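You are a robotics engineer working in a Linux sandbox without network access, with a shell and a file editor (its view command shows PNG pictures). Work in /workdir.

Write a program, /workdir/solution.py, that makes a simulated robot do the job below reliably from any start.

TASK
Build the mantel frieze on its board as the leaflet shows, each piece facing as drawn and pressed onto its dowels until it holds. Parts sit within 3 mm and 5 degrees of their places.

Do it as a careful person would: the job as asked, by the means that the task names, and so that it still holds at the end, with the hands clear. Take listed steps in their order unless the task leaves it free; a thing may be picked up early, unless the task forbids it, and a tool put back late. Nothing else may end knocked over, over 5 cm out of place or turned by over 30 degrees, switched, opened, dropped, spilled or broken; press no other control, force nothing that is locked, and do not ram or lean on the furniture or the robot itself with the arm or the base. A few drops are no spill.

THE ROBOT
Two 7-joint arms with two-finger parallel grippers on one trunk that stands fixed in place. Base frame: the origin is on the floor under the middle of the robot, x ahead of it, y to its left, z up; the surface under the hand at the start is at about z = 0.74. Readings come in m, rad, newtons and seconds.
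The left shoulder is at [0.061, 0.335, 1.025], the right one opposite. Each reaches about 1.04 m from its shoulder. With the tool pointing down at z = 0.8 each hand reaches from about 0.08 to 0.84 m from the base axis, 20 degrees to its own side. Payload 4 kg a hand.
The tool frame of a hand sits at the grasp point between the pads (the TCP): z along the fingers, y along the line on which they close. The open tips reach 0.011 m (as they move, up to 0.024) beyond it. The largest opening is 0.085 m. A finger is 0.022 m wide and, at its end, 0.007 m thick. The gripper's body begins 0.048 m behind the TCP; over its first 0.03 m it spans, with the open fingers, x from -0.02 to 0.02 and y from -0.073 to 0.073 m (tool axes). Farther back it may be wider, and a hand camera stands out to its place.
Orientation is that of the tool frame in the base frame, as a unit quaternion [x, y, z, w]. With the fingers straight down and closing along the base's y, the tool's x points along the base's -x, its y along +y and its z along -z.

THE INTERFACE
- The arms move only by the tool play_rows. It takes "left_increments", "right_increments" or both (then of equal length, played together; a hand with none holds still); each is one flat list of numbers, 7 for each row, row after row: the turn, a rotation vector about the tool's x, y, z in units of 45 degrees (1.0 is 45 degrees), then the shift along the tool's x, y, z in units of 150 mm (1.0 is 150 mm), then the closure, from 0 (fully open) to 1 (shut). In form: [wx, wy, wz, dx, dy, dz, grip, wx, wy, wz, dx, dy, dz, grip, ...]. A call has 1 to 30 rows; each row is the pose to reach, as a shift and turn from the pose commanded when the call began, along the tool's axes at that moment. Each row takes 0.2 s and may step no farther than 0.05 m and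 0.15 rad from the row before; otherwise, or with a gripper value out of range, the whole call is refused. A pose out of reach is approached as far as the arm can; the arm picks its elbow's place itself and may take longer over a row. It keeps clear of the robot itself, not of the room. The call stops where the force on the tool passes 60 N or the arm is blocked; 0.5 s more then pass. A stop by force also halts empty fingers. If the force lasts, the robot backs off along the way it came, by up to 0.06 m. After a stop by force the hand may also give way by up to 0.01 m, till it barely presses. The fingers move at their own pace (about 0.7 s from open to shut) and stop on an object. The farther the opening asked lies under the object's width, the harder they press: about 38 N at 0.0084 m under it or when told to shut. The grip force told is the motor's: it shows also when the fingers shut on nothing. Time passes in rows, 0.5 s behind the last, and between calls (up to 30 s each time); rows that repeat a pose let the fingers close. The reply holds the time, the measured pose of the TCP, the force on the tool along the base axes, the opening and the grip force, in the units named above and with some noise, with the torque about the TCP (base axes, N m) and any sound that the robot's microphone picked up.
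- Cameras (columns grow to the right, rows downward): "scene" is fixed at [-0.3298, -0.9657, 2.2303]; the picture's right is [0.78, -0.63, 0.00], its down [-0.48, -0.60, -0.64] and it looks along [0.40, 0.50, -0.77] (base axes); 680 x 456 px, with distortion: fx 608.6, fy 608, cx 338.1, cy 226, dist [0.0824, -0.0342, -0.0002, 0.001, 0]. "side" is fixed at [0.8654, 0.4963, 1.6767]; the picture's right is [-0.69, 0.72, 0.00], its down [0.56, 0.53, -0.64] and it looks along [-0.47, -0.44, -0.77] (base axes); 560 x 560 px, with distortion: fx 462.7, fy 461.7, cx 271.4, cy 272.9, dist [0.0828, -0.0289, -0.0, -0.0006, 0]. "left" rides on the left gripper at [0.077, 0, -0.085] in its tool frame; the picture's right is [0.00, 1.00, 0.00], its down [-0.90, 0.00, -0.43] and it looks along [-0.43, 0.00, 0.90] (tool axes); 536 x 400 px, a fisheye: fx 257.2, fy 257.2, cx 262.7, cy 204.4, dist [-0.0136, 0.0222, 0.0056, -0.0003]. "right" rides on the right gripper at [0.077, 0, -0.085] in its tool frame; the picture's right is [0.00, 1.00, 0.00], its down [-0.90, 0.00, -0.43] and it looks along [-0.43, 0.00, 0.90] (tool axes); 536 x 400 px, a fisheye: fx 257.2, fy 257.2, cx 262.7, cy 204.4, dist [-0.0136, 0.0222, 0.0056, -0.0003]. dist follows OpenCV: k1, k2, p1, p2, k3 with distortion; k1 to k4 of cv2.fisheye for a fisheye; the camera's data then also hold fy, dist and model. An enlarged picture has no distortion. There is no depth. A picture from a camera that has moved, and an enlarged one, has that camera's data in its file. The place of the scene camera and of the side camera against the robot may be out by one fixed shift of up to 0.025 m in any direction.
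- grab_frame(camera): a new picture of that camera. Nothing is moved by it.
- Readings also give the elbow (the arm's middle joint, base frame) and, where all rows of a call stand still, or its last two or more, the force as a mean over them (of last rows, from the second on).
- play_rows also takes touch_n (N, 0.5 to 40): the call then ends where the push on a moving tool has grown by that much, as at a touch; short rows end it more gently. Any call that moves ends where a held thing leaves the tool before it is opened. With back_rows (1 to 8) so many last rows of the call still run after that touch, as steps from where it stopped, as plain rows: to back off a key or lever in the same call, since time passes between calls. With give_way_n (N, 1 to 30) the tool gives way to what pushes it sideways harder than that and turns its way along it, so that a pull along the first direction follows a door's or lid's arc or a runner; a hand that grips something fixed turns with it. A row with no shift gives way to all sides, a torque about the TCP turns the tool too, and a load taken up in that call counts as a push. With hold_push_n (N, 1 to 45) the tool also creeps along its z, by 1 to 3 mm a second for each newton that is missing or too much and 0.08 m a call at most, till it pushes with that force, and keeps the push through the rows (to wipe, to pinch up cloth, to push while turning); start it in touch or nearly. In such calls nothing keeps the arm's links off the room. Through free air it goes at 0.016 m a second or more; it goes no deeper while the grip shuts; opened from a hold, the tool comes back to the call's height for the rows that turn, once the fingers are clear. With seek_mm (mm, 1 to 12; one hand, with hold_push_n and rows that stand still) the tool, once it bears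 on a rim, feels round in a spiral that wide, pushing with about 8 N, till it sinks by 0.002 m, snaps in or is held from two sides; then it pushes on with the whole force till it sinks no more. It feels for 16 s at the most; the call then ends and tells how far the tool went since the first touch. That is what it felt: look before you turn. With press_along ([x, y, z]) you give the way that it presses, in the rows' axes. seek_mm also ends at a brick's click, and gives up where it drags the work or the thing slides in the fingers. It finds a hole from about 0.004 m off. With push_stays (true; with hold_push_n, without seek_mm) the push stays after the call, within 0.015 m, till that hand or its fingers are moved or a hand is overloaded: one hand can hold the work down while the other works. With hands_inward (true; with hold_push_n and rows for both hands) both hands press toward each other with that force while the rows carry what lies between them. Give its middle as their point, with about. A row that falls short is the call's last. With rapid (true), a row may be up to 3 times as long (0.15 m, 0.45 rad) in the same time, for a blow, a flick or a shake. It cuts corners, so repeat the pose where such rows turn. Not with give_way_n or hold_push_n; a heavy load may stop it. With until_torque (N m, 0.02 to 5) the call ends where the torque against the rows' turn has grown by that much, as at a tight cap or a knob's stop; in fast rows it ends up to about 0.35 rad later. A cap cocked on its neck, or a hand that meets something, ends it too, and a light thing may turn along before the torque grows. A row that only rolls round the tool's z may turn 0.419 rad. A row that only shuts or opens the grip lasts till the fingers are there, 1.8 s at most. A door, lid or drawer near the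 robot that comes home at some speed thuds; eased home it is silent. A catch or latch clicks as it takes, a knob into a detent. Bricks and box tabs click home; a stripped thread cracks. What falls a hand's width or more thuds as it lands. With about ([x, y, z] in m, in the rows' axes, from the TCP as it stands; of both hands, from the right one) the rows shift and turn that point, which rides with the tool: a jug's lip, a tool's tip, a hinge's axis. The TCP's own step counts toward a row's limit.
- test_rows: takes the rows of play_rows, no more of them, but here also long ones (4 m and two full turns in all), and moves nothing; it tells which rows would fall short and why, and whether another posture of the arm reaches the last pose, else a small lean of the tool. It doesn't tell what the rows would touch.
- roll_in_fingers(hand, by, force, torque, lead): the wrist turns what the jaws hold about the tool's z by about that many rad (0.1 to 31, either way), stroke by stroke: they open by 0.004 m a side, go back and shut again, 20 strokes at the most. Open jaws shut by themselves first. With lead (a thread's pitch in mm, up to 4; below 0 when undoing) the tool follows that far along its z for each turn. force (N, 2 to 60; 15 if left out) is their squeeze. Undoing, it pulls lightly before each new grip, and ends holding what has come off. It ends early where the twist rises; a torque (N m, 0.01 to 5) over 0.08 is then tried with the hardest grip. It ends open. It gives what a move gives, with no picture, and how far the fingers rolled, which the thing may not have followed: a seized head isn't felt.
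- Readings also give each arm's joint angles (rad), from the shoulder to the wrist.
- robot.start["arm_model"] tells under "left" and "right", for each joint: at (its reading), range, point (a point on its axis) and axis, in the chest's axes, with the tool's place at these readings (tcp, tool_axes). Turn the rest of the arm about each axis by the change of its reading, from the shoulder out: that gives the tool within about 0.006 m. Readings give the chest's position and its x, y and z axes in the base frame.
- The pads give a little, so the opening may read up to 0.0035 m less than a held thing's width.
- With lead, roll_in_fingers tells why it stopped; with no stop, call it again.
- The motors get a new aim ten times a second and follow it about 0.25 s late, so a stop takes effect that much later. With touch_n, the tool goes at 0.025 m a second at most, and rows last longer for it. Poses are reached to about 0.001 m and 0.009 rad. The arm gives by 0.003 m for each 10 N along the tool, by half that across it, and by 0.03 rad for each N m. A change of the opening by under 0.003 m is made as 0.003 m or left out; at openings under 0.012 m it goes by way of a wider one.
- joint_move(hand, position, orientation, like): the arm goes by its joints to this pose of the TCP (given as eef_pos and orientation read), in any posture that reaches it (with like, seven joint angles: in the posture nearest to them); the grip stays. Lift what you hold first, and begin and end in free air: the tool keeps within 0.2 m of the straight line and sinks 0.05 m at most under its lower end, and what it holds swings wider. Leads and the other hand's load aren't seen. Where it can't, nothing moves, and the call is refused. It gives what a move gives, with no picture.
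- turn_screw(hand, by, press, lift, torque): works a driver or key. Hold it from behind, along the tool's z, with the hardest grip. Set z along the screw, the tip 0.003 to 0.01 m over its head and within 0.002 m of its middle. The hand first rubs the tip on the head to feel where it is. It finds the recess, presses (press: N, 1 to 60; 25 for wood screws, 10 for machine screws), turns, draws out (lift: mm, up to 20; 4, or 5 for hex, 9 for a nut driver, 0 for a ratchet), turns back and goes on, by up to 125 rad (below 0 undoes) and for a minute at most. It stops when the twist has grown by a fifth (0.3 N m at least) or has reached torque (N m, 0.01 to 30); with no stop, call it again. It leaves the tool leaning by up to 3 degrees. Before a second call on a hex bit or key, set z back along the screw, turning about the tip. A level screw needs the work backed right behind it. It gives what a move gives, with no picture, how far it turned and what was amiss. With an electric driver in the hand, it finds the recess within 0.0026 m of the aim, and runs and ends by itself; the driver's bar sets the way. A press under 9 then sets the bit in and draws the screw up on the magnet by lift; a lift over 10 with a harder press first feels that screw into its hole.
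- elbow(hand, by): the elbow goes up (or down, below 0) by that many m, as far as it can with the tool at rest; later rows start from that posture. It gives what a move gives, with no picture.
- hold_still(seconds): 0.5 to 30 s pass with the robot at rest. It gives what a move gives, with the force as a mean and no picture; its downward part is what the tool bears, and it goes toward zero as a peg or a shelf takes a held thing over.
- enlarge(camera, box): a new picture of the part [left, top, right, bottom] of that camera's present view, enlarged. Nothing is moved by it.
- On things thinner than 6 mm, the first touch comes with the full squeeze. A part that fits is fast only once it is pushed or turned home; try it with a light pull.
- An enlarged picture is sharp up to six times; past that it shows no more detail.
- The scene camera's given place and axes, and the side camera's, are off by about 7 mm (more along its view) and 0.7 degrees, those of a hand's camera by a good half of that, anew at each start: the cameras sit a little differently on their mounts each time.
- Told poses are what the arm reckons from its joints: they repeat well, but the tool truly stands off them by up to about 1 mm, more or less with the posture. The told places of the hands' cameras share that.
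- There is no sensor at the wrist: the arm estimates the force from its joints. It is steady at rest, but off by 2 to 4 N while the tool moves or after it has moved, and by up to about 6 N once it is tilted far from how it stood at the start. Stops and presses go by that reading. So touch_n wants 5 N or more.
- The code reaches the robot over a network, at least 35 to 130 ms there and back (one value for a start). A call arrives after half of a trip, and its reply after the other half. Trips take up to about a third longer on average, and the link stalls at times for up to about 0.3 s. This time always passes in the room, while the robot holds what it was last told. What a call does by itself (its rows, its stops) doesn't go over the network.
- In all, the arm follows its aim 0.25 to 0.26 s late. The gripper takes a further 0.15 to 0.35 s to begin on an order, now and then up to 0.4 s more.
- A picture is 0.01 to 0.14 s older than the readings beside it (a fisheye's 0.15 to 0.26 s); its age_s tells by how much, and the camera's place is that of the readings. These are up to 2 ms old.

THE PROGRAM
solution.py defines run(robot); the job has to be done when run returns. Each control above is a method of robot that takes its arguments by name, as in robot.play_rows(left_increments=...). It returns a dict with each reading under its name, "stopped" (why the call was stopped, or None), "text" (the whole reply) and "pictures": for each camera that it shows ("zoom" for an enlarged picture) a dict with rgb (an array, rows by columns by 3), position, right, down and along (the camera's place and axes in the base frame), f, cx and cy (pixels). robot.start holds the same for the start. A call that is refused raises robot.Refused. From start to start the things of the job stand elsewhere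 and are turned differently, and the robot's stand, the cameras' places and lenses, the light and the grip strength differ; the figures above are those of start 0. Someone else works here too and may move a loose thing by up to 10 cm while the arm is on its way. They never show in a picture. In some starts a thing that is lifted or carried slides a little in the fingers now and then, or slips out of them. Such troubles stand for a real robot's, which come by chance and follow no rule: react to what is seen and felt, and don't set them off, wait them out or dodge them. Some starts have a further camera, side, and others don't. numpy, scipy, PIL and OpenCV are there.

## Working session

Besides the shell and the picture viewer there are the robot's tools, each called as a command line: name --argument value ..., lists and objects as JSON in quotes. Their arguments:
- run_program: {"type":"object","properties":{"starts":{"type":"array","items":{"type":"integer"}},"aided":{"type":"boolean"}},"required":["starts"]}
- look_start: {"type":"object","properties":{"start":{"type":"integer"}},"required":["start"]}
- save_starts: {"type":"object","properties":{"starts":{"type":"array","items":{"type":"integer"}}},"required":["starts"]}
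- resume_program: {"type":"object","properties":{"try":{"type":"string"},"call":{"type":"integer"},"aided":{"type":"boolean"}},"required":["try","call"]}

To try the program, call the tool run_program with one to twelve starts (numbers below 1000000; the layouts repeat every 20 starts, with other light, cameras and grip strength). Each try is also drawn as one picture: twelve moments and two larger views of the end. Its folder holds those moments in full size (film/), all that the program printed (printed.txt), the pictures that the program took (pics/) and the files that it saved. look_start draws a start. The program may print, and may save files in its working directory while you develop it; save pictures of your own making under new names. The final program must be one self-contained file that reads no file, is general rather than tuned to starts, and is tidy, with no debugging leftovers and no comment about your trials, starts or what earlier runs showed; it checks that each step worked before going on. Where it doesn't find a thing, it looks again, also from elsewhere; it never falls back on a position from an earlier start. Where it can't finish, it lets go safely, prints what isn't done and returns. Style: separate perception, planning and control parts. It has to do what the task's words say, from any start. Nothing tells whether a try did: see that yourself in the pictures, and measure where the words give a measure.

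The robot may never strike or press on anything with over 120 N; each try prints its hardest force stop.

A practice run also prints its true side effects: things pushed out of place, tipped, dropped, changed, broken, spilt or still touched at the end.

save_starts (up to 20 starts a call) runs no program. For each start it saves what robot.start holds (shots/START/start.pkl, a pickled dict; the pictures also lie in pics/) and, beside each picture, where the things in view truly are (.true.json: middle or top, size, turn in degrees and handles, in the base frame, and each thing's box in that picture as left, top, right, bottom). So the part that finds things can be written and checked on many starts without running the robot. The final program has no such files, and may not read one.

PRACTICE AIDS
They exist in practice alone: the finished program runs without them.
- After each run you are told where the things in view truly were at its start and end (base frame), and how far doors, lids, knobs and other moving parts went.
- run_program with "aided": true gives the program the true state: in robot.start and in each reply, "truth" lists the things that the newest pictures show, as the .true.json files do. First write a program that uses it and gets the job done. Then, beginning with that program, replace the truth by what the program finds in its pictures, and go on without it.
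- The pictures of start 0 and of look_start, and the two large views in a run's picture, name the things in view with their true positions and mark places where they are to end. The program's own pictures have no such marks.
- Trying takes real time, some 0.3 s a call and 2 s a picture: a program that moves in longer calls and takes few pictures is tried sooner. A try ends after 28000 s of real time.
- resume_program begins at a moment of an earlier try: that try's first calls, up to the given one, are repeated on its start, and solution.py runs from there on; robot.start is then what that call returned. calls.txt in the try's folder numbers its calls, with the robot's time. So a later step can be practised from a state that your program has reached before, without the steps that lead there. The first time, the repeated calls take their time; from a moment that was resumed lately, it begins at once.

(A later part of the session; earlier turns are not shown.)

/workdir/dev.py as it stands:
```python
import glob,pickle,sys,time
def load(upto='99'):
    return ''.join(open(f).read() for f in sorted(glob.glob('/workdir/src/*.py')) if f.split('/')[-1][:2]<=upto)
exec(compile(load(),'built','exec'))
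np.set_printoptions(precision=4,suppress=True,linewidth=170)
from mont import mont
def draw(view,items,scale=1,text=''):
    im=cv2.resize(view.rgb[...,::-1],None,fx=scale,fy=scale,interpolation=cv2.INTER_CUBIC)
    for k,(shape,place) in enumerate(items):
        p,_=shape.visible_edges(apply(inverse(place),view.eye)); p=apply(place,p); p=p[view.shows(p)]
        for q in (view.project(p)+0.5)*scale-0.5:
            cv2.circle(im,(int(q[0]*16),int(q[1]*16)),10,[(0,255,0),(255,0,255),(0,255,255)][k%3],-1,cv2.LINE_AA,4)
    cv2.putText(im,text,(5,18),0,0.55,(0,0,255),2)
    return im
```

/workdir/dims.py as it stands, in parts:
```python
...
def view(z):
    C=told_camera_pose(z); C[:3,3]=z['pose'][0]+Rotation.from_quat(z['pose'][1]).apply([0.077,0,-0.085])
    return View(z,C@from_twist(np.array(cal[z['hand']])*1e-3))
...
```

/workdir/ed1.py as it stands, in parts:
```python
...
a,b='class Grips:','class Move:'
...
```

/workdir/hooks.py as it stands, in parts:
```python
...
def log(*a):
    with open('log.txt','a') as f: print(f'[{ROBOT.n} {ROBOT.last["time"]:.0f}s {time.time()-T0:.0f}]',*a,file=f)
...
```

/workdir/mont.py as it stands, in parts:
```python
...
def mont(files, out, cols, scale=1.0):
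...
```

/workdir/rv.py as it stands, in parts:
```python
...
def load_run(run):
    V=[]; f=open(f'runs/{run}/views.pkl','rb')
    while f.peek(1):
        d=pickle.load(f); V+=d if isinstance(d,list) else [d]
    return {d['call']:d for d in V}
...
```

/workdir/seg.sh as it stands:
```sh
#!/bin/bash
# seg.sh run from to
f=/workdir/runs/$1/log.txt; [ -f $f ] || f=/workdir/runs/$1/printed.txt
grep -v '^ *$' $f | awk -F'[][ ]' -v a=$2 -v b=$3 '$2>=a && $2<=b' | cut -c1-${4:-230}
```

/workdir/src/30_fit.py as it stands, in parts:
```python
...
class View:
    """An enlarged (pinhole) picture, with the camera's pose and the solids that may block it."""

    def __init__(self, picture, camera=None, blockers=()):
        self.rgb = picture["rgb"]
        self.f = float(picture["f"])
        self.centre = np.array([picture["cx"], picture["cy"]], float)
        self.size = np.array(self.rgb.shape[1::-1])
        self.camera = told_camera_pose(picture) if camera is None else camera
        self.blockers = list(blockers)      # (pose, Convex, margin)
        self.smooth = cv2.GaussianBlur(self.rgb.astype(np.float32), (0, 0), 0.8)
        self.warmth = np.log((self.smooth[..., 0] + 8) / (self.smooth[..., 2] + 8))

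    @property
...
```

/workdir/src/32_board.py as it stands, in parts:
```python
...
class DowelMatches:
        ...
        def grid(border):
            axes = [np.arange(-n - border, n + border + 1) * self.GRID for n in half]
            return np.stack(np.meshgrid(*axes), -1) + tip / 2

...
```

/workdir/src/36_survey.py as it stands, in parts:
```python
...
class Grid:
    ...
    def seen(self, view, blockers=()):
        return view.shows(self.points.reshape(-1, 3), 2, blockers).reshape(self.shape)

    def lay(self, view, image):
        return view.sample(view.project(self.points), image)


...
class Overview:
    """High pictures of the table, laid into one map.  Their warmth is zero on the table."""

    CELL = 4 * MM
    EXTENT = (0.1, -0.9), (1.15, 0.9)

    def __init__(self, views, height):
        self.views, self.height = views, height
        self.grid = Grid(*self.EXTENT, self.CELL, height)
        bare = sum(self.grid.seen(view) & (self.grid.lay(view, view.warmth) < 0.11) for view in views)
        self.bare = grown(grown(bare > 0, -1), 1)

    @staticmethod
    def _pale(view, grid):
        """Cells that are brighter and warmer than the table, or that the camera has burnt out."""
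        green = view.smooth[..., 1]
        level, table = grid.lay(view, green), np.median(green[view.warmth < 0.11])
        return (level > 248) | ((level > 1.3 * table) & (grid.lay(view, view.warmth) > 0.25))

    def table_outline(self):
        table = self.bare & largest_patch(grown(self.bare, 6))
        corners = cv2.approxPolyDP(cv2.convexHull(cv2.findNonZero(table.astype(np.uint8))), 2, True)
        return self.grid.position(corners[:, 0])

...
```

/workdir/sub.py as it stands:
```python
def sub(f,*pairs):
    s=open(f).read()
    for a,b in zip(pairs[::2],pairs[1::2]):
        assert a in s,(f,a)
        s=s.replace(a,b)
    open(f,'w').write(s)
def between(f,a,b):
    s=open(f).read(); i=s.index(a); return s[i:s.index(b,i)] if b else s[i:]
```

```bash
cd /workdir; python3 - <<'E'
from sub import *
sub('src/36_survey.py','''    EXTENT = (0.1, -0.9), (1.15, 0.9)
''','''    EXTENT = (0.1, -0.9), (1.15, 0.9)
    BURNT_OUT = 248     # from this level on, a picture tells no colour
''','''        bare = sum(self.grid.seen(view) & (self.grid.lay(view, view.warmth) < 0.11) for view in views)
''','''        bare = sum(self.grid.seen(view) & (self.grid.lay(view, view.warmth) < 0.11)
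                   & (self.grid.lay(view, view.smooth[..., 1]) < self.BURNT_OUT) for view in views)
''','''    @staticmethod
    def _pale(view, grid):
        """Cells that are brighter and warmer than the table, or that the camera has burnt out."""
''','''    def _pale(self, view, grid):
''','''(level > 248)''','''(level > self.BURNT_OUT)''')
E
(python3 t52.py 215 1 0,None,4 > /tmp/a.txt &  python3 t52.py 215 0 None > /tmp/b.txt; wait); cat /tmp/a.txt; awk '{print}' /tmp/b.txt | cut -c1-120 | paste - - -
```

```text
026_start20 [-1.  2.] [0. 4.] [0. 0. 0. 0.] [5, 3, 3, 1, 0, 2, 0] [3, 3, 1, 4, 1, 3, 1]
027_start24 [2. 2.] [ 0. -4.] [-4.  0.  0.  4.] [1, 2, 1, 0, 0, 1, 0] [4, 3, 1, 4, 1, 4, 1]
028_start30 [-0. -0.] [  8. -16.] [0. 0. 0. 0.] [4, 3, 3, 1, 0, 1, 0] [4, 3, 2, 4, 0, 4, 1]
030_start39 [ 1. -1.] [ 92. 700.] [0. 0. 0. 0.] [4, 3, 1, 2, 1, 2, 1] [8, 5, 1, 8, 1, 4, 1]
031_start53 [ 3. -1.] [4. 0.] [0. 0. 0. 0.] [4, 3, 3, 2, 0, 2, 0] [4, 3, 2, 4, 0, 4, 1]
032_start61 [0. 4.] [ 0. -4.] [0. 0. 0. 0.] [4, 3, 3, 4, 0, 3, 0] [4, 3, 1, 4, 1, 4, 1]
032_start65 [ 1. -2.] [0. 0.] [0. 0. 0. 0.] [4, 3, 1, 4, 1, 3, 1] [4, 3, 1, 4, 1, 4, 1]
032_start69 [-1.  5.] [4. 4.] [0. 0. 0. 0.] [4, 3, 2, 1, 1, 1, 0] [4, 3, 1, 4, 1, 4, 1]
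038_start72 [ 0. -1.] [ 4. -4.] [0. 0. 0. 0.] [1, 3, 3, 6, 0, 5, 0] [4, 3, 1, 4, 1, 4, 1]
038_start76 [-2. -0.] [4. 0.] [0. 0. 0. 0.] [3, 3, 2, 4, 0, 1, 0] [4, 3, 1, 4, 1, 4, 1]
044_start83 [2. 3.] [0. 8.] [ 0.  0.  0. -4.] [3, 3, 1, 5, 2, 4, 0] [4, 3, 1, 4, 1, 4, 1]
044_start87 [-3. -3.] [ 0. -8.] [0. 0. 0. 0.] [4, 3, 1, 4, 1, 2, 1] [4, 3, 1, 4, 1, 4, 1]
044_start91 [0. 1.] [ 8. 12.] [0. 0. 0. 0.] [3, 3, 2, 1, 1, 1, 0] [4, 3, 1, 4, 1, 4, 1]
026_start20 [-1.  2.] [0. 4.]	026_start21 [1. 1.] [  0. -16.]	026_start22 [ 3. -2.] [  4. -12.]
026_start23 [2. 3.] [0. 4.]	027_start24 [2. 2.] [ 0. -4.]	027_start25 [-0.  1.] [ -4. -12.]
027_start28 [-0.  1.] [ 0. -4.]	027_start41 [ 2. -0.] [  0. -16.]	028_start30 [-0. -0.] [  8. -16.]
028_start31 [-1.  2.] [8. 8.]	028_start34 [-1. -1.] [4. 8.]	028_start36 [-0. -0.] [ 4. -4.]
030_start32 [0. 0.] [ 8. -8.]	030_start37 [-3.  1.] [ 0. -8.]	030_start38 [0. 1.] [4. 8.]
030_start39 [ 1. -1.] [ 92. 700.]	031_start46 [-6.  1.] [4. 4.]	031_start47 [-1. -0.] [4. 8.]
031_start49 [0. 1.] [ 4. -4.]	031_start53 [ 3. -1.] [4. 0.]	031_start55 [-0. -2.] [ 0. -8.]
031_start59 [ 4. -5.] [4. 8.]	032_start60 [2. 1.] [ 8. -4.]	032_start61 [0. 4.] [ 0. -4.]
032_start62 [-1. -1.] [ 0. -4.]	032_start63 [-2.  1.] [4. 8.]	032_start64 [1. 2.] [ 4. -4.]
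032_start65 [ 1. -2.] [0. 0.]	032_start66 [-4. -1.] [-8.  4.]	032_start67 [-4. -2.] [4. 4.]
032_start68 [-1. -0.] [ 8. -8.]	032_start69 [-1.  5.] [4. 4.]	032_start70 [1. 2.] [0. 0.]
032_start71 [-2. -1.] [ 0. -4.]	038_start72 [ 0. -1.] [ 4. -4.]	038_start73 [ 1. -1.] [ 0. -4.]
038_start74 [-1.  1.] [ 0. -4.]	038_start75 [-1. -2.] [4. 4.]	038_start76 [-2. -0.] [4. 0.]
038_start77 [-1.  4.] [4. 0.]	038_start78 [-2.  1.] [ 0. -4.]	038_start79 [-1.  6.] [ 0. -4.]
044_start80 [ 1. -2.] [0. 8.]	044_start81 [-3.  2.] [8. 4.]	044_start82 [0. 0.] [0. 4.]
044_start83 [2. 3.] [0. 8.]	044_start84 [ 0. -0.] [-4. -4.]	044_start85 [3. 3.] [ 4. -4.]
044_start86 [0. 1.] [4. 0.]	044_start87 [-3. -3.] [ 0. -8.]	044_start88 [-1. -4.] [ 8. -8.]
044_start89 [1. 0.] [4. 0.]	044_start90 [1. 0.] [ 4. -4.]	044_start91 [0. 1.] [ 8. 12.]
```

```bash
cd /workdir; grep -n warmth src/*.py; cat src/39_fallen.py
```

```text
src/30_fit.py:21:        self.warmth = np.log((self.smooth[..., 0] + 8) / (self.smooth[..., 2] + 8))
src/36_survey.py:41:def table_warmth(views):
src/36_survey.py:43:    values = np.concatenate([view.warmth[::4, ::4].ravel() for view in views])
src/36_survey.py:48:    """High pictures of the table, laid into one map.  Their warmth is zero on the table."""
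src/36_survey.py:57:        bare = sum(self.grid.seen(view) & (self.grid.lay(view, view.warmth) < 0.11)
src/36_survey.py:63:        level, table = grid.lay(view, green), np.median(green[view.warmth < 0.11])
src/36_survey.py:64:        return (level > self.BURNT_OUT) | ((level > 1.3 * table) & (grid.lay(view, view.warmth) > 0.25))
src/38_pieces.py:17:        wood = np.array([self.grid.lay(view, view.warmth) > 0.36 for view in views])
src/39_fallen.py:24:        wood = grown(fine.lay(view, view.warmth) > 0.36, 2)
src/60_control.py:30:        self.table_warmth = 0.0
src/60_control.py:125:        view.warmth -= arm.table_warmth
src/70_job.py:65:            change = table_warmth(views[arm])
src/70_job.py:66:            arm.table_warmth += change
src/70_job.py:68:                view.warmth -= change
# ======================================================================================
# Perception, part 5: a piece that has fallen, and may lie on anything at any angle
# ======================================================================================

FOUND = 0.4         # share of a shape's edges that a picture has to bear out
LEANING = 4 * MM    # a piece may lean on what seems to be this near


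class EdgeMap:
    """The edges of one picture that the known scene does not explain, laid onto a level plane."""

    CELL = 1.5 * MM
    DIRECTIONS = 8
    CHANCE = 0.2        # what a wrong guess scores

    def __init__(self, view, scene, centre, radius):
        self.view = view
        self.grid, fine = (Grid(centre[:2] - radius, centre[:2] + radius, cell, centre[2])
                           for cell in (self.CELL, self.CELL / 3))
        colours = fine.lay(view, view.smooth)
        dy, dx = np.gradient(colours, axis=(0, 1))
        contrast = 2 * np.sqrt((dx ** 2 + dy ** 2).sum(2)) / (np.linalg.norm(colours, axis=2) + 60)
        along = 0.5 * np.arctan2(2 * (dx * dy).sum(2), (dx ** 2 - dy ** 2).sum(2)) + np.pi / 2
        wood = grown(fine.lay(view, view.warmth) > 0.36, 2)
        unclear = self._known(scene, fine.shape) | ~fine.seen(view, scene.stand_blockers())
        fresh = wood & ~np.take_along_axis(unclear, self._layer(along)[None], 0)[0]
        strength, layers = (np.clip((contrast - 0.03) / 0.07, 0, 1) * fresh).astype(np.float32), []
        self.edges = strength[::3, ::3]
        for angle, mask in zip(np.arange(self.DIRECTIONS) * np.pi / self.DIRECTIONS, unclear):
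            layer = np.where(mask, self.CHANCE, strength * np.cos(along - angle) ** 8).astype(np.float32)
            layer = cv2.GaussianBlur(cv2.dilate(layer, np.ones((4, 4), np.uint8)), (0, 0), 1.5)
            layers.append(layer[::3, ::3] - self.CHANCE)
        self.layers = np.array(layers)

    def _known(self, scene, size):
        """For each direction, the fine cells near such an edge of the board, a dowel or a known piece."""
        known = np.zeros((self.DIRECTIONS, *size), np.uint8)
        bodies = ([(piece.kind.shape, piece.pose) for piece in scene.pieces]
                  + [(BOARD_OUTLINE, scene.board @ shift(z=level)) for level in (0, FENCE_LEVEL * MM)])
        for shape, place in bodies:
            cells, angles = self._trace(shape, place)
            column, row = np.clip((3 * cells).round().astype(int), 0, min(size) - 1).T
            for error in (-9 * DEG, 9 * DEG):
                known[self._layer(angles + error), row, column] = 1
        dowels = np.zeros(size, np.uint8)
        for x, y, radius in DOWELS:
            rings = [ring(circle(radius, 8) + (x, y), 2, z) for z in (0, DOWEL_HEIGHT)]
            points = apply(scene.board, np.vstack(rings))
            if self.view.shows(points, 0, scene.blockers(scene.placed)).any():
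                fill(dowels, 3 * self._cells(points))
        return np.array([grown(layer | dowels, 4) for layer in known])

    def _cells(self, points):
        rays = points - self.view.eye
        level = self.view.eye + rays * (self.grid.height - self.view.eye[2]) / rays[..., 2:]
        return (level[..., :2] - self.grid.low) / self.CELL

    def _layer(self, angles):
        return np.round(angles / np.pi * self.DIRECTIONS).astype(int) % self.DIRECTIONS

    def _trace(self, shape, place):
        """The cells that the shape's visible edges fall on, and their directions there."""
        points, directions = shape.visible_edges(apply(inverse(place), self.view.eye))
        cells = self._cells(apply(place, points))
        run = self._cells(apply(place, points + directions * MM)) - cells
        return cells, np.arctan2(run[:, 1], run[:, 0])

    def scores(self, shape, place, heights, slack):
        """How well the edges suit the shape, raised by each height and moved by up to slack cells."""
        cells, angles = self._trace(shape, place)
        raised = place[:3, 3] + np.outer(heights, EZ)
        parallax = np.round(self._cells(raised) - self._cells(place[:3, 3])).astype(int)
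        reach = slack + np.abs(parallax).max()
        column, row = np.clip(cells.round().astype(int) - reach, 0, len(self.edges) - 2 * reach - 1).T
        windows = sliding_window_view(self.layers, (2 * reach + 1,) * 2, (1, 2))
        total = windows[self._layer(angles), row, column].sum(0)
        column, row = (parallax + reach - slack).T
        return sliding_window_view(total, (2 * slack + 1,) * 2)[row, column] / np.sqrt(len(cells) + 1)


def along_fresh_edge(scene, view, strip):
    """The strip, laid along the longest straight edge that the scene does not explain; or None."""
    seen = EdgeMap(view, scene, np.r_[strip.middle[:2], scene.table_height + 0.025], 0.36)
    strong = np.uint8((seen.edges > 0.4) & (scene.inside_table(seen.grid.points) > 0.012))
    lines = cv2.HoughLinesP(strong, 1, 0.3 * DEG, 70, None, 0.2 / seen.CELL, 0.05 / seen.CELL)
    columns, rows = np.reshape([] if lines is None else lines, (-1, 2, 2)).astype(int).transpose(2, 0, 1)
    edges = [ends for ends in seen.grid.points[rows, columns]
             if all(other.distance_to(ends).max() > 0.02 for other in scene.pieces)]
    if not edges:
        return None
    start, end = max(edges, key=lambda ends: np.linalg.norm(ends[1] - ends[0]))
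    along, half = unit(end - start), strip.kind.high[1]
    middle = start + along * np.clip((strip.middle - start) @ along, (end - start) @ along - half, half)
    lying = shift(*middle) @ turn(EZ, np.arctan2(-along[0], along[1]))
    return Piece(strip.kind, lying @ shift(*-strip.kind.middle))


def tumbled_attitudes(kind, outward):
    """Every way that a piece may lie, in groups that differ only a little in yaw or slope."""
    slopes = np.array([0, 7, -7] if kind.is_long else [0]) * DEG
    if kind.is_long:
        rolls = range(-170, 181, 10) if kind is not BAND else range(-80, 91, 10)
        downs = [-turn(EY, roll * DEG)[:3, 2] for roll in rolls]
        ways = (90, -90)[:3 - len(kind.symmetries)]
        groups = np.arctan2(outward[1], outward[0]) + np.add.outer(ways, np.arange(-36, 37, 3)) * DEG
    else:
        steps = np.arange(200)
        z, angles = 1 - (2 * steps + 1) / 200, steps * np.pi * (3 - np.sqrt(5)) % (2 * np.pi)
        downs = np.c_[np.sqrt(1 - z ** 2) * np.cos(angles), np.sqrt(1 - z ** 2) * np.sin(angles), z]
        downs = [*downs[angles < 2 * np.pi / len(kind.symmetries)], -EZ, EZ]
        groups = np.arange(0, 360, 12).reshape(-1, 2) * DEG
    return [[turn(EZ, yaw) @ turn(EX, slope) @ tipped_onto(down) for yaw in yaws for slope in slopes]
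            for down in downs for yaws in groups]


def gap_round(scene, piece):
    """The least distance, up to a centimetre, from the piece to the other things on the table."""
    body = Boxes([(np.eye(4), piece.kind.boxes)])
    return body.gaps(piece.pose[None], scene.obstacles(without=piece), 0.01)[0]


def off_rest(scene, piece):
    """How far the piece's corners are from where they would be if it lay flat on the table."""
    corners, flat = piece.kind.hull.corners, piece.kind.settled(piece.pose, scene.table_height)
    return np.abs(apply(flat, corners) - apply(piece.pose, corners)).max()


def is_possible(scene, piece):
    """Whether the piece lies flat or leans on something, and keeps out of all other things."""
    points, others = np.vstack([piece.outline_points(), piece.middle]), scene.near(piece, 0.08)
    solids = [(other.pose, solid) for other in others for solid in other.kind.shape.solids]
    solids += [(scene.board, Convex(box_corners(*box))) for box in (BOARD_BOX, *FENCE_BOXES)]
    intrusion = -min(solid.distance(apply(inverse(place), points)).min() for place, solid in solids)
    return (points[:, 2].min() > scene.table_height - 3 * MM and intrusion < 2.5 * MM
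            and all(other.distance_to(piece.middle) > 0 for other in others)
            and (off_rest(scene, piece) < 5 * MM or gap_round(scene, piece) < LEANING))


def fit_freely(scene, views, piece, error, about):
    """Fit a piece that need not lie level; its turns are taken about the given point."""
    scale = min(np.linalg.norm(view.eye - about) / view.f for view in views)
    reach = int(np.clip(1.3 * error / scale, 4, 26))
    return fit_shape(views, piece.kind.shape, piece.pose, [error] * 3 + [error / 0.025] * 3,
                     [r for r in (reach, reach, 2 * reach // 3, reach // 3) if r > 3] + [3, 3], shift(*about),
                     scene.blockers(scene.near(piece, 0.08)), 400)


def likely_poses(maps, kind, centre, outward, slack):
    """Poses that suit the edges near the centre, the best first, each with the point that was laid there:
    the middle of a small piece, or the outer end of a strip."""
    highest, guesses = 57 if kind is CORNICE else 41, []
    heights = maps[0].grid.height - centre[2] + np.arange(-20, highest, 4) * MM
    points = {end: kind.middle + kind.is_long * 0.19 * end * EY for end in (1, -1)}
    shapes = {end: kind.shape.thinned(point, 0.07, 260) for end, point in points.items()}
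    for group in tumbled_attitudes(kind, outward):
        end = 1 if group[0][:3, 1] @ outward > 0 else -1
        totals = np.array([sum(each.scores(shapes[end], shift(*centre) @ attitude, heights, slack)
                               for each in maps) for attitude in group])
        best, level, row, column = np.unravel_index(totals.argmax(), totals.shape)
        point = centre + ((column - slack) * EdgeMap.CELL, (row - slack) * EdgeMap.CELL, heights[level])
        guesses.append((totals.max(), shift(*point) @ group[best] @ shift(*-points[end]), point))
    return [guess[1:] for guess in sorted(guesses, key=lambda guess: -guess[0])]


def strip_merit(views, kind, fit):
    """How well the pictures bear out the fit of a strip, above all at its end face."""
    slides = np.array(list(itertools.product(np.arange(-3, 4) * 0.5 * MM, repeat=3)))
    return np.mean([match_end_face(view, kind, fit.pose, slides)[0] for view in views]) + 0.3 * fit.support


def search_window(scene, maps, kind, centre, outward):
    """The best fit of a piece of this kind near the centre, or None."""
    slacks, count, spacing = ((50, 18), 30, 5 * DEG) if kind.is_long else ((22, 10), 25, 20 * DEG)
    for slack in slacks:
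        guesses = likely_poses(maps, kind, centre, outward, slack)
        centre = np.median([point for _, point in guesses[:7]], 0)
    views, fits = [each.view for each in maps], []
    for _ in range(min(count, len(guesses))):
        place, point = guesses[0]
        guesses = [guess for guess in guesses if turn_between(place, guess[0]) > spacing] or guesses
        fit = fit_freely(scene, views, Piece(kind, place), 4 * MM, point)
        piece = Piece(kind, fit.pose)
        if off_rest(scene, piece) < 12 * MM:
            flat = fit_on_table(views, kind, kind.settled(fit.pose, scene.table_height),
                                scene.blockers(scene.near(piece, 0.08)), 2 * MM)
            fit = flat if flat.support > 0.93 * fit.support else fit
        if is_possible(scene, Piece(kind, fit.pose)):
            fits.append(fit)
    return max(fits, key=lambda fit: strip_merit(views, kind, fit) if kind.is_long else fit.evidence,
               default=None)


def find_fallen(scene, views, kind, point, outward):
    """A piece of this kind, in any pose near the point (for a strip: its outer end), or None."""
    centre = np.r_[point[:2], scene.table_height + 0.025]
    maps = [EdgeMap(view, scene, centre, 0.24) for view in views]
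    places = maps[0].grid.points
    distance = np.linalg.norm(places - centre, axis=2)
    busy = cv2.GaussianBlur(sum(each.edges for each in maps), (0, 0), 10) * (distance < 0.14)
    for _ in range(1 if kind.is_long else 3):
        spot = centre if kind.is_long else places.reshape(-1, 3)[busy.argmax()]
        fit = search_window(scene, maps, kind, spot, outward)
        if fit and fit.support > FOUND + 0.15 and fit.evidence > 0.2 * kind.is_long:
            return Piece(kind, fit.pose, fit.evidence)
        busy[np.linalg.norm(places - spot, axis=2) < 0.04] = 0
    return None
```

```bash
cd /workdir; cp src_bak5/36_survey.py src/36_survey.py; python3 - <<'E'
from sub import *
sub('src/36_survey.py','''        green = view.smooth[..., 1]
        return ((grid.lay(view, green) > 1.3 * np.median(green[view.warmth < 0.11]))
                & (grid.lay(view, view.warmth) > 0.25))
''','''        green = view.smooth[..., 1]
        bright = min(1.3 * np.median(green[view.warmth < 0.11]), View.BURNT_OUT)
        return (grid.lay(view, green) > bright) & (grid.lay(view, view.warmth) > 0.25)
''')
sub('src/30_fit.py','''solids that may block it."""

''','''solids that may block it."""

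    BURNT_OUT = 248     # what is brighter than this has lost its colour, and is taken for pale wood

''','''        self.warmth = np.log((self.smooth[..., 0] + 8) / (self.smooth[..., 2] + 8))
''','''        red, blue = self.smooth[..., 0], self.smooth[..., 2]
        self.warmth = np.where(red > self.BURNT_OUT, np.float32(0.4), np.log((red + 8) / (blue + 8)))
''')
E
(python3 t52.py 215 1 0,None,4 > /tmp/a.txt &  python3 t52.py 215 0 None > /tmp/b.txt; wait); cat /tmp/a.txt; awk '{print}' /tmp/b.txt | cut -c1-120 | paste - - -
```

```text
026_start20 [-1.  2.] [0. 4.] [0. 0. 0. 0.] [4, 3, 2, 4, 0, 4, 1] [3, 3, 1, 4, 1, 3, 1]
027_start24 [2. 2.] [  0. -12.] [-4.  0.  0.  0.] [4, 3, 1, 4, 1, 4, 1] [4, 3, 1, 4, 1, 4, 1]
028_start30 [-0. -0.] [  8. -16.] [0. 0. 0. 0.] [4, 3, 2, 4, 0, 4, 1] [4, 3, 2, 4, 0, 4, 1]
030_start39 [ 1. -1.] [ 92. 700.] [0. 0. 0. 0.] [4, 3, 1, 4, 1, 4, 1] [8, 5, 1, 8, 1, 4, 1]
031_start53 [ 3. -1.] [4. 0.] [0. 0. 0. 0.] [4, 3, 1, 4, 1, 4, 1] [4, 3, 2, 4, 0, 4, 1]
032_start61 [0. 4.] [ 0. -4.] [0. 0. 0. 0.] [4, 3, 1, 4, 1, 4, 1] [4, 3, 1, 4, 1, 4, 1]
032_start65 [ 1. -2.] [0. 0.] [0. 0. 0. 0.] [4, 3, 1, 4, 1, 4, 1] [4, 3, 1, 4, 1, 4, 1]
032_start69 [-1.  5.] [4. 4.] [0. 0. 0. 0.] [4, 3, 1, 4, 1, 4, 1] [4, 3, 1, 4, 1, 4, 1]
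038_start72 [ 0. -1.] [4. 0.] [0. 0. 0. 0.] [4, 3, 1, 4, 1, 4, 1] [4, 3, 1, 4, 1, 4, 1]
038_start76 [-2.  2.] [4. 0.] [0. 0. 0. 0.] [4, 3, 1, 4, 1, 4, 1] [4, 3, 1, 4, 1, 4, 1]
044_start83 [2. 3.] [0. 8.] [ 0.  0.  0. -4.] [4, 3, 1, 4, 1, 4, 1] [4, 3, 1, 4, 1, 4, 1]
044_start87 [-3. -3.] [ 0. -8.] [0. 0. 0. 0.] [4, 3, 1, 4, 1, 4, 1] [4, 3, 1, 4, 1, 4, 1]
044_start91 [0. 1.] [ 8. 12.] [0. 0. 0. 0.] [4, 3, 1, 4, 1, 4, 1] [4, 3, 1, 4, 1, 4, 1]
026_start20 [-1.  2.] [0. 4.]	026_start21 [1. 1.] [  0. -16.]	026_start22 [ 3. -2.] [  4. -12.]
026_start23 [2. 3.] [0. 4.]	027_start24 [2. 2.] [  0. -12.]	027_start25 [-0.  1.] [ -4. -12.]
027_start28 [-0.  1.] [ 0. -4.]	027_start41 [ 2. -0.] [  0. -16.]	028_start30 [-0. -0.] [  8. -16.]
028_start31 [-1.  2.] [8. 8.]	028_start34 [-1. -1.] [4. 8.]	028_start36 [-0. -0.] [ 4. -8.]
030_start32 [0. 0.] [ 8. -8.]	030_start37 [-3.  1.] [ 0. -8.]	030_start38 [0. 1.] [4. 8.]
030_start39 [ 1. -1.] [ 92. 700.]	031_start46 [-4. -5.] [4. 4.]	031_start47 [-1. -0.] [4. 8.]
031_start49 [0. 1.] [ 4. -4.]	031_start53 [ 3. -1.] [4. 0.]	031_start55 [-0. -2.] [ 0. -8.]
031_start59 [ 4. -5.] [4. 8.]	032_start60 [2. 1.] [ 8. -4.]	032_start61 [0. 4.] [ 0. -4.]
032_start62 [-1. -1.] [ 0. -4.]	032_start63 [-2.  1.] [4. 8.]	032_start64 [ 0. -1.] [4. 8.]
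032_start65 [ 1. -2.] [0. 0.]	032_start66 [-4. -1.] [-8.  4.]	032_start67 [-4. -2.] [4. 4.]
032_start68 [-1. -0.] [ 4. -4.]	032_start69 [-1.  5.] [4. 4.]	032_start70 [1. 2.] [0. 0.]
032_start71 [-2. -1.] [ 0. -4.]	038_start72 [ 0. -1.] [4. 0.]	038_start73 [ 1. -1.] [ 0. -4.]
038_start74 [-1.  1.] [ 0. -4.]	038_start75 [-1. -2.] [4. 4.]	038_start76 [-2.  2.] [4. 0.]
038_start77 [-1.  4.] [4. 0.]	038_start78 [-2.  1.] [ 0. -4.]	038_start79 [-1.  6.] [ 0. -4.]
044_start80 [ 1. -2.] [0. 8.]	044_start81 [-3.  2.] [8. 4.]	044_start82 [0. 0.] [0. 4.]
044_start83 [2. 3.] [0. 8.]	044_start84 [ 0. -0.] [-4. -4.]	044_start85 [3. 3.] [ 4. -4.]
044_start86 [0. 1.] [4. 4.]	044_start87 [-3. -3.] [ 0. -8.]	044_start88 [-1. -4.] [ 8. -8.]
044_start89 [1. 0.] [4. 0.]	044_start90 [1. 0.] [ 4. -4.]	044_start91 [0. 1.] [ 8. 12.]
```

```bash
cd /workdir; python3 t52.py 85 1 1,None,6 > /tmp/a.txt & cat > t53.py <<'E'
from rv import *
L=[]
for run in ['044_start86','044_start91','038_start77','044_start81','044_start83','028_start36']:
    R=load_run(run)
    for c,d in R.items():
        im=cv2.imdecode(d['jpg'],1); L.append(((im[...,0]>248).mean(),run,c,im))
L.sort(key=lambda e:-e[0])
print([(round(e[0],2),e[1][-2:],e[2]) for e in L[:40]])
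ims=[]
for f,run,c,im in L[:24:2]:
    o=im[...,::-1].copy(); m=(cv2.GaussianBlur(im[...,0],(0,0),0.8)>248).astype(np.uint8); cs,_=cv2.findContours(m,cv2.RETR_LIST,cv2.CHAIN_APPROX_NONE); cv2.drawContours(o,cs,-1,(0,0,255),1); cv2.putText(o,f'{run[-2:]} {c}',(5,18),0,0.6,(0,0,255),2); ims.append(o)
mont(ims,'v/a.png',4,0.65)
E
python3 t53.py; wait; cat /tmp/a.txt
```

```text
[(np.float64(0.69), '86', 58), (np.float64(0.58), '86', 73), (np.float64(0.56), '81', 29), (np.float64(0.56), '91', 47), (np.float64(0.54), '77', 33), (np.float64(0.54), '81', 32), (np.float64(0.53), '77', 37), (np.float64(0.52), '86', 63), (np.float64(0.52), '36', 49), (np.float64(0.51), '83', 39), (np.float64(0.5), '91', 51), (np.float64(0.5), '77', 30), (np.float64(0.5), '36', 45), (np.float64(0.49), '83', 35), (np.float64(0.49), '86', 56), (np.float64(0.49), '81', 36), (np.float64(0.47), '81', 49), (np.float64(0.47), '77', 292), (np.float64(0.46), '91', 44), (np.float64(0.45), '36', 32), (np.float64(0.45), '81', 34), (np.float64(0.45), '81', 45), (np.float64(0.44), '86', 66), (np.float64(0.44), '77', 35), (np.float64(0.44), '81', 42), (np.float64(0.43), '86', 78), (np.float64(0.43), '86', 169), (np.float64(0.43), '77', 39), (np.float64(0.43), '91', 53), (np.float64(0.42), '36', 42), (np.float64(0.42), '91', 30), (np.float64(0.4), '86', 221), (np.float64(0.39), '91', 37), (np.float64(0.39), '91', 121), (np.float64(0.39), '77', 363), (np.float64(0.38), '81', 38), (np.float64(0.38), '83', 32), (np.float64(0.37), '91', 117), (np.float64(0.37), '86', 60), (np.float64(0.36), '83', 249)]
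026_start21 [ 1. -5.] [  0. -16.] [0. 0. 0. 0.] [4, 3, 2, 3, 0, 4, 1] [4, 3, 2, 3, 0, 4, 1]
027_start41 [ 2. -0.] [  0. -16.] [ 0. -4.  0.  0.] [4, 3, 1, 4, 1, 4, 1] [4, 3, 1, 4, 1, 4, 1]
030_start32 [ 0. -2.] [ 8. -8.] [0. 0. 0. 0.] [4, 3, 2, 4, 0, 4, 1] [4, 3, 1, 4, 1, 4, 1]
031_start49 [0. 1.] [ 4. -4.] [0. 0. 0. 0.] [4, 3, 2, 4, 0, 4, 1] [4, 3, 2, 4, 0, 4, 1]
032_start62 [ 0. -1.] [ 0. -4.] [0. 0. 0. 0.] [4, 3, 1, 4, 1, 4, 1] [4, 3, 1, 4, 1, 4, 1]
032_start68 [-1. -1.] [ 4. -4.] [0. 0. 0. 4.] [4, 3, 2, 4, 0, 4, 1] [4, 3, 2, 4, 0, 4, 1]
038_start75 [-1. -1.] [4. 0.] [8. 0. 0. 0.] [4, 3, 2, 4, 0, 4, 1] [4, 3, 2, 4, 0, 4, 1]
044_start82 [-0.  0.] [0. 4.] [0. 0. 0. 0.] [4, 3, 1, 4, 1, 4, 1] [4, 3, 1, 4, 1, 4, 1]
044_start88 [ 5. -3.] [ 8. -8.] [0. 0. 0. 0.] [4, 3, 2, 4, 0, 4, 1] [4, 3, 2, 4, 0, 4, 1]
```

View /workdir/v/a.png

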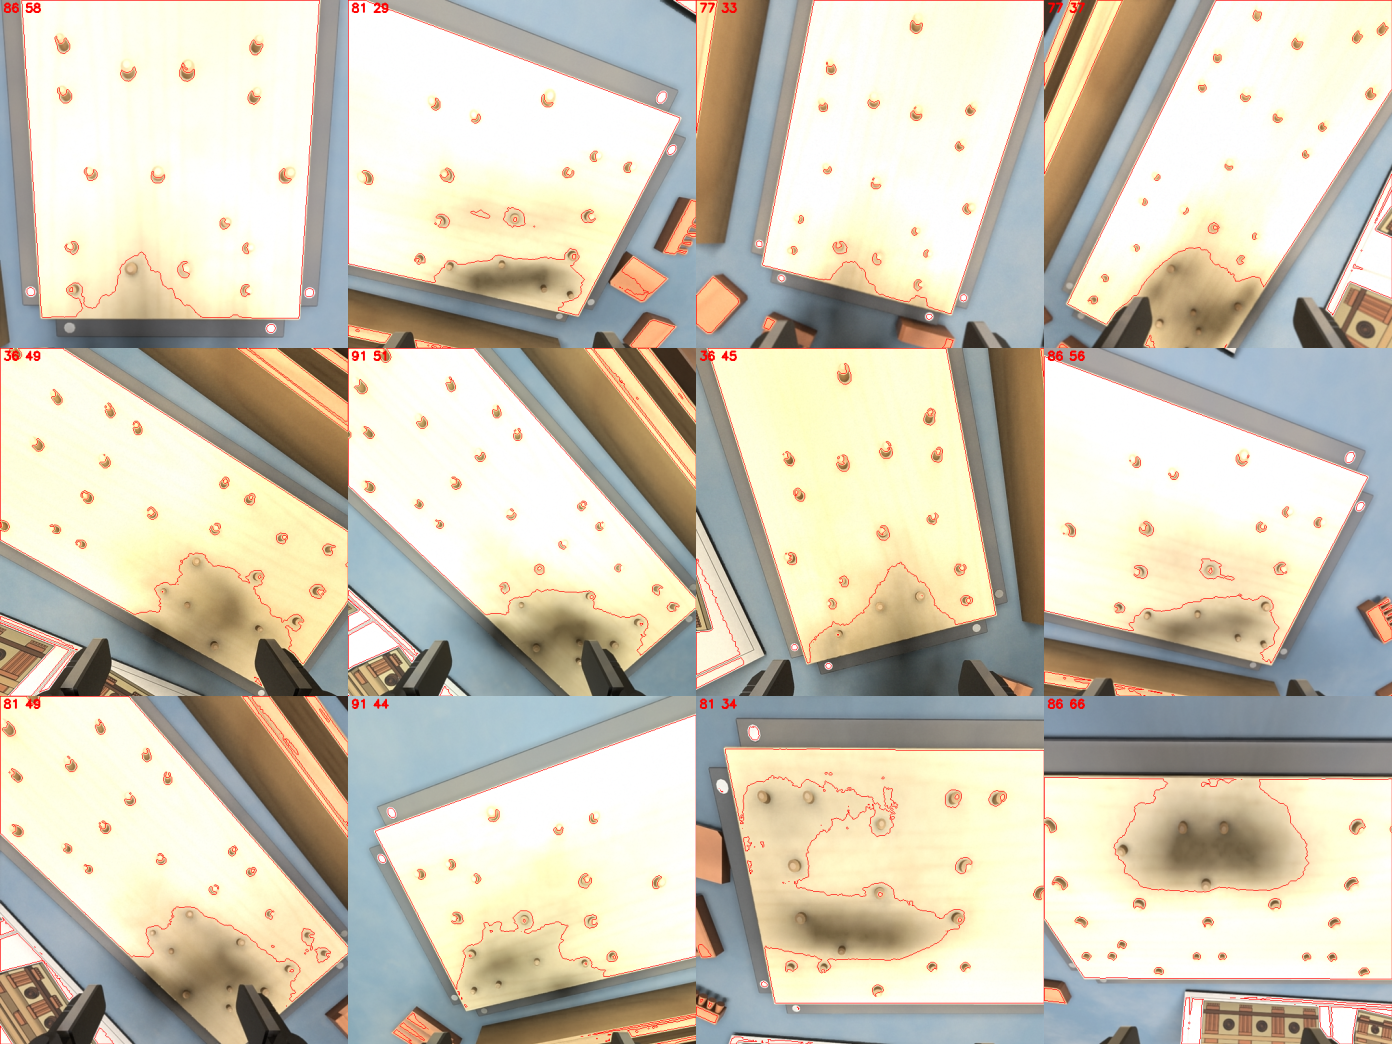

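```bash
cd /workdir; ./seg.sh 044_start81 165 215 220; echo; ./seg.sh 044_start89 625 680 220; echo; ./seg.sh 044_start91 255 300 220
```

```text
[169 364s 279]    ! None snap
[170 366s 280]   push True left tilt 0 z0 797.0  797.5:-2,2,7 797.3:-2,3,13 797.2:-5,5,19 796.4:-6,6,23
[170 366s 280] == checkpoint rosette
[173 372s 283] refresh [0, 3, 2, 4, 0, 4, 1] rose0(0.599,0.575,153) 0.45
[173 372s 283] refresh [0, 3, 2, 4, 0, 4, 1] 
[173 372s 283] MOVE rosette left w42 tilt 0/0 to [0.601 0.219 0.759] slot q [-0.391  0.654  0.209]
[175 378s 287] track True 0.37 1.0 -1.9 0.1 0.0 -0.0 -0.7
[178 383s 288] SETBACK the fingers did not close on the rosette as they should [0.0, 85.1]
[184 394s 295] refresh [0, 3, 2, 4, 0, 4, 1] rose0(0.574,0.530,-2) 0.27
[184 394s 295] == checkpoint rosette
[186 398s 297] refresh [0, 3, 2, 4, 0, 4, 1] rose0(0.574,0.531,-30) 0.46
[186 398s 297] refresh [0, 3, 2, 4, 0, 4, 1] 
[186 398s 297] MOVE rosette left w42 tilt 0/0 to [0.601 0.219 0.759] slot q [-0.574  0.702 -0.017]
[189 406s 300] track True 0.86 0.1 -0.2 0.4 -0.0 0.0 -4.4
[193 413s 302]   picked w41.7 [-1.   1.3 -1.4]
[195 417s 305]   held 0.63 slide 0.3 0.1 -0.7 -0.0 0.4 0.0 | at -2.0 0.2 31.8 0.5 -0.2 -0.0 |  B 0.3 -0.2 0.3 -0.0 0.1 0.1
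[198 420s 308]   held 0.63 slide 0.3 0.0 -0.5 -0.2 0.3 -0.0 | at -0.1 0.4 11.7 0.2 -0.3 0.1 |  B 0.3 -0.4 0.2 -0.0 0.1 0.0
[201 424s 310]   slide   783.2:-1,1,6
[202 424s 311]   held 0.65 slide -0.1 0.0 -0.0 0.1 0.6 -0.1 | at 0.3 0.1 2.0 0.5 -0.4 0.2 |  B 0.5 -0.5 0.2 0.0 0.1 0.0
[202 424s 311]   release 
[211 437s 316]    ! None snap
[212 438s 317]   push True left tilt 0 z0 796.0  797.1:-4,1,9 796.9:-6,1,17 795.6:-8,2,24
[212 438s 317] == checkpoint rosette
[214 441s 319] refresh [0, 2, 2, 4, 0, 4, 1] rose0(0.654,0.440,-148) 0.44
[214 441s 319] refresh [0, 2, 2, 4, 0, 4, 1] 
[214 441s 319] MOVE rosette left w42 tilt 0/0 to [0.601 0.099 0.759] slot q [0.312 0.789 0.62 ]

[629 1295s 910] track True 0.89 0.3 -1.3 0.7 0.0 -0.1 -0.1
[633 1302s 913]   picked w48.1 [-1.2 -0.7 -2.4]
[636 1307s 918]   held 0.56 slide -3.2 0.0 1.7 0.1 -9.7 -0.3 | at -6.2 -0.3 38.4 0.4 9.7 0.3 |  B 0.6 0.2 0.2 0.0 0.0 0.0
[638 1310s 920]    ! stopped in row 3 (left hand): touch None
[639 1310s 921]   held 0.51 slide -0.7 0.9 2.0 -0.0 -4.3 -0.3 | at 1.9 -1.4 30.1 -0.2 4.3 0.6 |  B -0.1 0.1 -0.0 -0.0 0.0 0.1
[641 1314s 924]   slide   787.8:14,-5,6
[642 1314s 925]   held 0.23 slide 1.2 0.3 -1.5 -0.0 -1.2 0.1 | at 3.9 -1.5 -0.4 -0.5 0.9 0.0 |  B -0.5 0.3 0.2 0.0 0.0 0.2
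[642 1314s 925]   held 0.36 slide 1.6 0.2 -4.3 -0.0 10.6 0.0 | at 10.2 -1.5 1.0 -0.6 -10.9 0.1 | 
[642 1314s 925] SETBACK the tall block does not lie in the fingers as it should [48.1, 55.9]
[643 1315s 926]    ROUTE gap [ 0  0  9 10 10 10 10 10 10 10 10 10 10 10 10 10 10 10]
[644 1320s 929]    MISS left -6.4 -0.6 6.0 -0.1 -1.0 0.4 goal [0.661  0.5329 0.8061] z [ 0.2477 -0.0005 -0.9688] x [ 0.9688 -0.0096  0.2477] post [0.5688 0.6792 0.6087 0.206 ] q [-0.668  0.948 -0.567  1.377  0.56   0.744
[645 1322s 930]    ! stopped in row 9 (left hand): touch None
[645 1322s 930]   release 
[653 1335s 939] refresh [0, 0, 0, 0, 0, 4, 1] tall1(0.651,0.534,-1) 0.14
[653 1335s 939] == checkpoint tall block
[655 1340s 941] refresh [0, 0, 0, 0, 0, 4, 1] tall1(0.651,0.534,-1) 0.12
[655 1340s 945] MOVE tall block left w48 tilt 0/0 to [0.66  0.517 0.747] stage q [-0.716  0.784 -0.562]
[657 1347s 948] track True 0.92 -0.6 0.1 -0.0 0.1 0.1 -0.0
[661 1354s 951]   picked w48.1 [-0.6 -1.6 -1.6]
[664 1360s 955]   held 0.88 slide 0.0 -0.2 -0.0 -0.0 0.1 -0.1 | at 49.3 286.9 22.7 -46.4 -80.9 -46.7 | 
[666 1363s 957]   release 
[668 1366s 959] == checkpoint tall block
[670 1368s 961] refresh [0, 0, 0, 0, 0, 4, 1] tall1(0.652,0.532,120) 0.12
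[670 1368s 963] MOVE tall block left w48 tilt 50/40 to [0.651 0.532 0.74 ] stage q [-0.169  0.986  0.028]
[672 1375s 967] track True 0.96 -0.3 0.1 0.6 -0.0 0.0 -0.1
[676 1381s 969]   picked w48.1 [-0.7 -0.3 -2.1]
[679 1389s 975]   held 0.99 slide -0.5 -0.0 1.4 0.1 3.4 -0.0 | at 42.3 300.3 15.5 -1.6 -3.0 -59.8 | 

[256 491s 372] refresh [0, 0, 1, 4, 1, 4, 1] dark0(0.387,0.024,180) 0.82
[259 498s 376] profile dark0(0.387,0.024,180) 0.82 share 1.00
[259 498s 376] holes 256 True dark0(0.387,0.024,180) 0.82 was dark0(0.387,0.024,180) 0.82
[259 498s 376] HANDOVER dark0(0.387,0.024,180) 0.82 None
[264 510s 382] refresh [0, 0, 2, 4, 0, 4, 1] dark0(0.417,0.001,0) 0.49
[266 515s 384] profile roun0(0.416,-0.000,0) 0.49 share 1.00
[266 515s 385] ASIDE roun0(0.416,-0.000,0) 0.49 None
[266 515s 386] DRAG dark0(0.387,0.024,180) 0.82 ('left', '386.6 24.1 786.5 0.0 180.0 0.0', '-30.0 52.0 0.0 0.0 0.0 0.0')
[270 531s 392]    ! stopped in row 4 (left hand): touch None
[272 536s 394]   dragged  785.7:3,-3,7
[272 536s 394] == checkpoint dark band
[274 538s 397] refresh [0, 0, 1, 4, 1, 4, 1] dark0(0.356,0.075,180) 0.92
[278 553s 403] profile dark0(0.356,0.075,180) 0.92 share 1.00
[278 553s 403] holes 274 True dark0(0.356,0.075,180) 0.92 was dark0(0.356,0.075,180) 0.92
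[278 553s 403] MOVE dark band left w14 tilt 0/0 to [ 0.559 -0.001  0.759] slot q [-0.714  0.74  -0.248]
[281 560s 408] track True 0.56 0.2 -1.9 0.2 0.1 0.0 -0.2
[285 566s 410]   picked w13.9 [ 1.3  0.8 -0.6]
[290 576s 419]   held 0.72 slide -1.4 -0.0 0.5 0.0 0.0 0.1 | at -2.4 -1.6 30.0 0.1 -0.0 0.2 |  B 0.3 -0.6 -0.1 0.1 0.0 -0.1 B 0.5 -0.6 -0.1 0.0 0.1 0.1
[294 580s 424]   held 0.80 slide -0.2 0.1 -0.3 -0.0 -0.2 -0.1 | at -2.5 0.1 10.7 0.1 0.0 0.2 |  B 0.3 -0.3 0.1 -0.0 0.0 -0.1 B 0.3 -0.7 0.1 -0.1 0.0 0.0
[297 581s 428]   held 0.79 slide 0.1 -0.0 0.1 0.0 -0.1 0.0 | at -1.0 -0.2 10.9 -0.2 0.2 -0.2 |  B 0.5 -0.4 0.1 -0.0 0.0 -0.0 B 0.4 -0.6 0.1 -0.1 0.0 0.0
[300 583s 431]   held 0.79 slide -0.2 0.0 -0.1 -0.1 -0.1 -0.1 | at 0.2 -0.1 10.1 -0.2 0.2 -0.1 |  B 0.4 -0.4 0.2 -0.0 0.0 -0.0 B 0.3 -0.6 0.2 -0.1 0.0 0.0
```

```bash
cd /workdir; grep -h STUCK -B1 -A2 runs/044_start83/log.txt | cut -c1-200; grep mount runs/044_start83/log.txt; cat runs/044_start8*/printed.txt runs/044_start9*/printed.txt | cut -c1-330
```

```text
[154 339s 281]   held 0.66 slide -0.0 -0.0 0.1 0.0 0.2 -0.1 | at -0.3 0.9 10.3 -0.1 -0.1 -0.2 |  B -0.3 -0.4 -0.3 -0.1 0.0 -0.0
[158 347s 285]   slide STUCK  787.0:-3,2,14 786.9:-1,2,12 781.8:-0,-1,5
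[159 347s 286]   held 0.69 slide 0.1 -0.0 -0.1 -0.1 0.0 -0.0 | at -0.2 0.3 0.7 -0.0 0.1 0.0 |  B -0.2 -1.0 -0.1 -0.0 -0.0 0.1
[159 347s 286]   release 
--
[215 439s 331]    ! stopped in row 4 (left hand): touch None
[216 441s 332]   slide STUCK  788.2:-5,0,14 783.2:-1,-2,6
[217 441s 334]   held 0.60 slide -0.5 0.2 -1.0 0.4 2.3 -0.0 | at 0.2 0.4 2.4 2.1 -0.9 -0.2 |  B -0.2 -0.6 -0.3 0.0 0.1 -0.0
[217 441s 334]   release 
--
[246 498s 361]    ! stopped in row 3 (right hand): touch None
[248 501s 363]   slide STUCK  789.7:-1,-0,1 785.2:-2,-1,3
[249 501s 364]   held 0.66 slide 0.5 0.0 -0.2 0.1 -1.4 -0.0 | at -0.0 0.0 1.9 -1.1 0.6 -0.2 |  B -0.6 -0.4 -0.1 0.0 0.0 -0.2
[249 501s 364]   release 
--
[290 576s 407]    ! stopped in row 3 (right hand): touch None
[291 578s 410]   slide STUCK  799.2:-1,-0,0 794.0:-2,-2,3
[293 578s 412]   held 0.78 slide 0.0 -0.1 0.3 -0.2 0.1 -0.0 | at 0.2 0.3 1.1 0.0 -0.0 -0.0 |  B -0.4 -0.4 -0.2 -0.1 -0.0 -0.1 B 0.2 -0.5 0.7 0.1 -0.0 -0.0
[293 578s 412]   release 
--
[325 642s 446]    ! stopped in row 3 (left hand): touch None
[326 644s 448]   slide STUCK  786.0:0,-1,2 781.0:-0,-0,5
[327 644s 449]   held 0.90 slide 0.0 -0.0 -0.5 0.1 1.6 -0.1 | at 0.6 -0.1 1.5 0.2 -1.8 0.2 |  B 0.4 -0.2 0.1 -0.1 -0.0 -0.2
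[327 644s 449]   release 
--
[358 706s 480]    ! None snap
[358 706s 480]   slide STUCK  787.1:0,-0,2 786.9:-3,2,17 780.6:1,-0,1
[358 706s 480]   release 
[360 709s 481] == checkpoint toothed strip
--
[406 787s 525]    ! stopped in row 3 (right hand): touch None
[407 790s 526]   slide STUCK  786.8:-2,-2,-1 781.8:-2,-1,3
[408 790s 528]   held 0.79 slide 0.2 0.0 -0.6 0.0 1.1 -0.1 | at 0.2 0.0 1.3 0.2 -0.8 0.6 |  B -0.4 0.3 0.2 0.1 -0.0 -0.1
[408 790s 528]   release 
--
[504 965s 630]    ! None snap
[504 965s 630]   slide STUCK  792.0:-4,1,15 791.7:-3,1,14 785.4:0,-1,2
[504 965s 630]   release 
[506 967s 631] == checkpoint tall block
[41 126s 68] mount 1.5 3.0 -0.9 0.0 0.1 0.1 board 509.1 50.0 758.1 0.0 -0.1 -0.0 rms 0.50 [17, 17, 16, 18, 21]
[54 158s 92] mount -4.5 0.5 -4.7 -0.2 -0.5 0.3 board 509.3 49.3 757.7 -0.1 -0.1 -0.0 rms 0.63 [17, 17, 16, 15, 21]
952s END 18 hold; ['4314141', (348, 'toothed strip is not where it was'), (688, 'redo -1')] slides [153] stuck [160, 571, 685]
891s END 18 hold; ['4324041', (178, 'fingers did not close on rosette as they should')] slides [257] stuck [333, 420]
908s END 18 hold; ['4314141', (92, 'grooved block slipped out'), (374, 'toothed strip is not where it was')] slides [417] stuck [396]
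870s END 18 hold; ['4314141'] slides [616] stuck [158, 216, 248, 291, 326, 358, 407, 504]
983s END 18 hold; ['4314141', (120, 'grooved block slipped out'), (302, 'dark band slipped out')] slides [91, 177] stuck [243, 336]
966s END 18 hold; ['4314141', (87, 'grooved block is not where it was'), (339, 'redo -0'), (694, 'tall block slipped out')] slides [290, 464, 578, 593, 653] stuck [336, 342, 553, 615]
1018s END 18 hold; [(28, 'board was not found'), '4315131', (406, 'toothed strip is not where it was'), (564, 'tall block is not where it was'), (652, 'redo -0'), (780, 'redo 0')] slides [531] stuck [251, 282, 649, 655, 777]
914s END 18 hold; ['4314141', (145, 'grooved block is not where it was')] slides [466, 563, 607] stuck [348, 377, 405]
923s END 18 hold; ['4324041', (542, 'redo -0'), (645, 'redo -0')] slides [619] stuck [221, 539, 545, 642]
1319s END 18 hold; ['4314141', (95, 'grooved block slipped out'), (106, 'grooved block is not where it was'), (309, 'dark band slipped out'), (461, 'toothed strip slipped out'), (504, 'redo -0'), (642, 'tall block does not lie in fingers as it should'), (794, 'tall block slipped out')] slides [184, 478, 578, 636, 639, 642, 812, 
1139s END 18 hold; ['4324041', (58, 'grooved block is not where it was'), (73, 'grooved block slipped out'), (102, 'redo 0'), (157, 'grooved block slipped out'), (493, 'redo -0'), (522, 'rounded moulding slipped out'), (569, 'redo -0'), (765, 'tall block slipped out')] slides [637] stuck [99, 490, 564]
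949s END 18 hold; ['4314141', (266, 'drag'), (342, 'toothed strip is not where it was')] slides [] stuck [70, 209, 302, 591]
```

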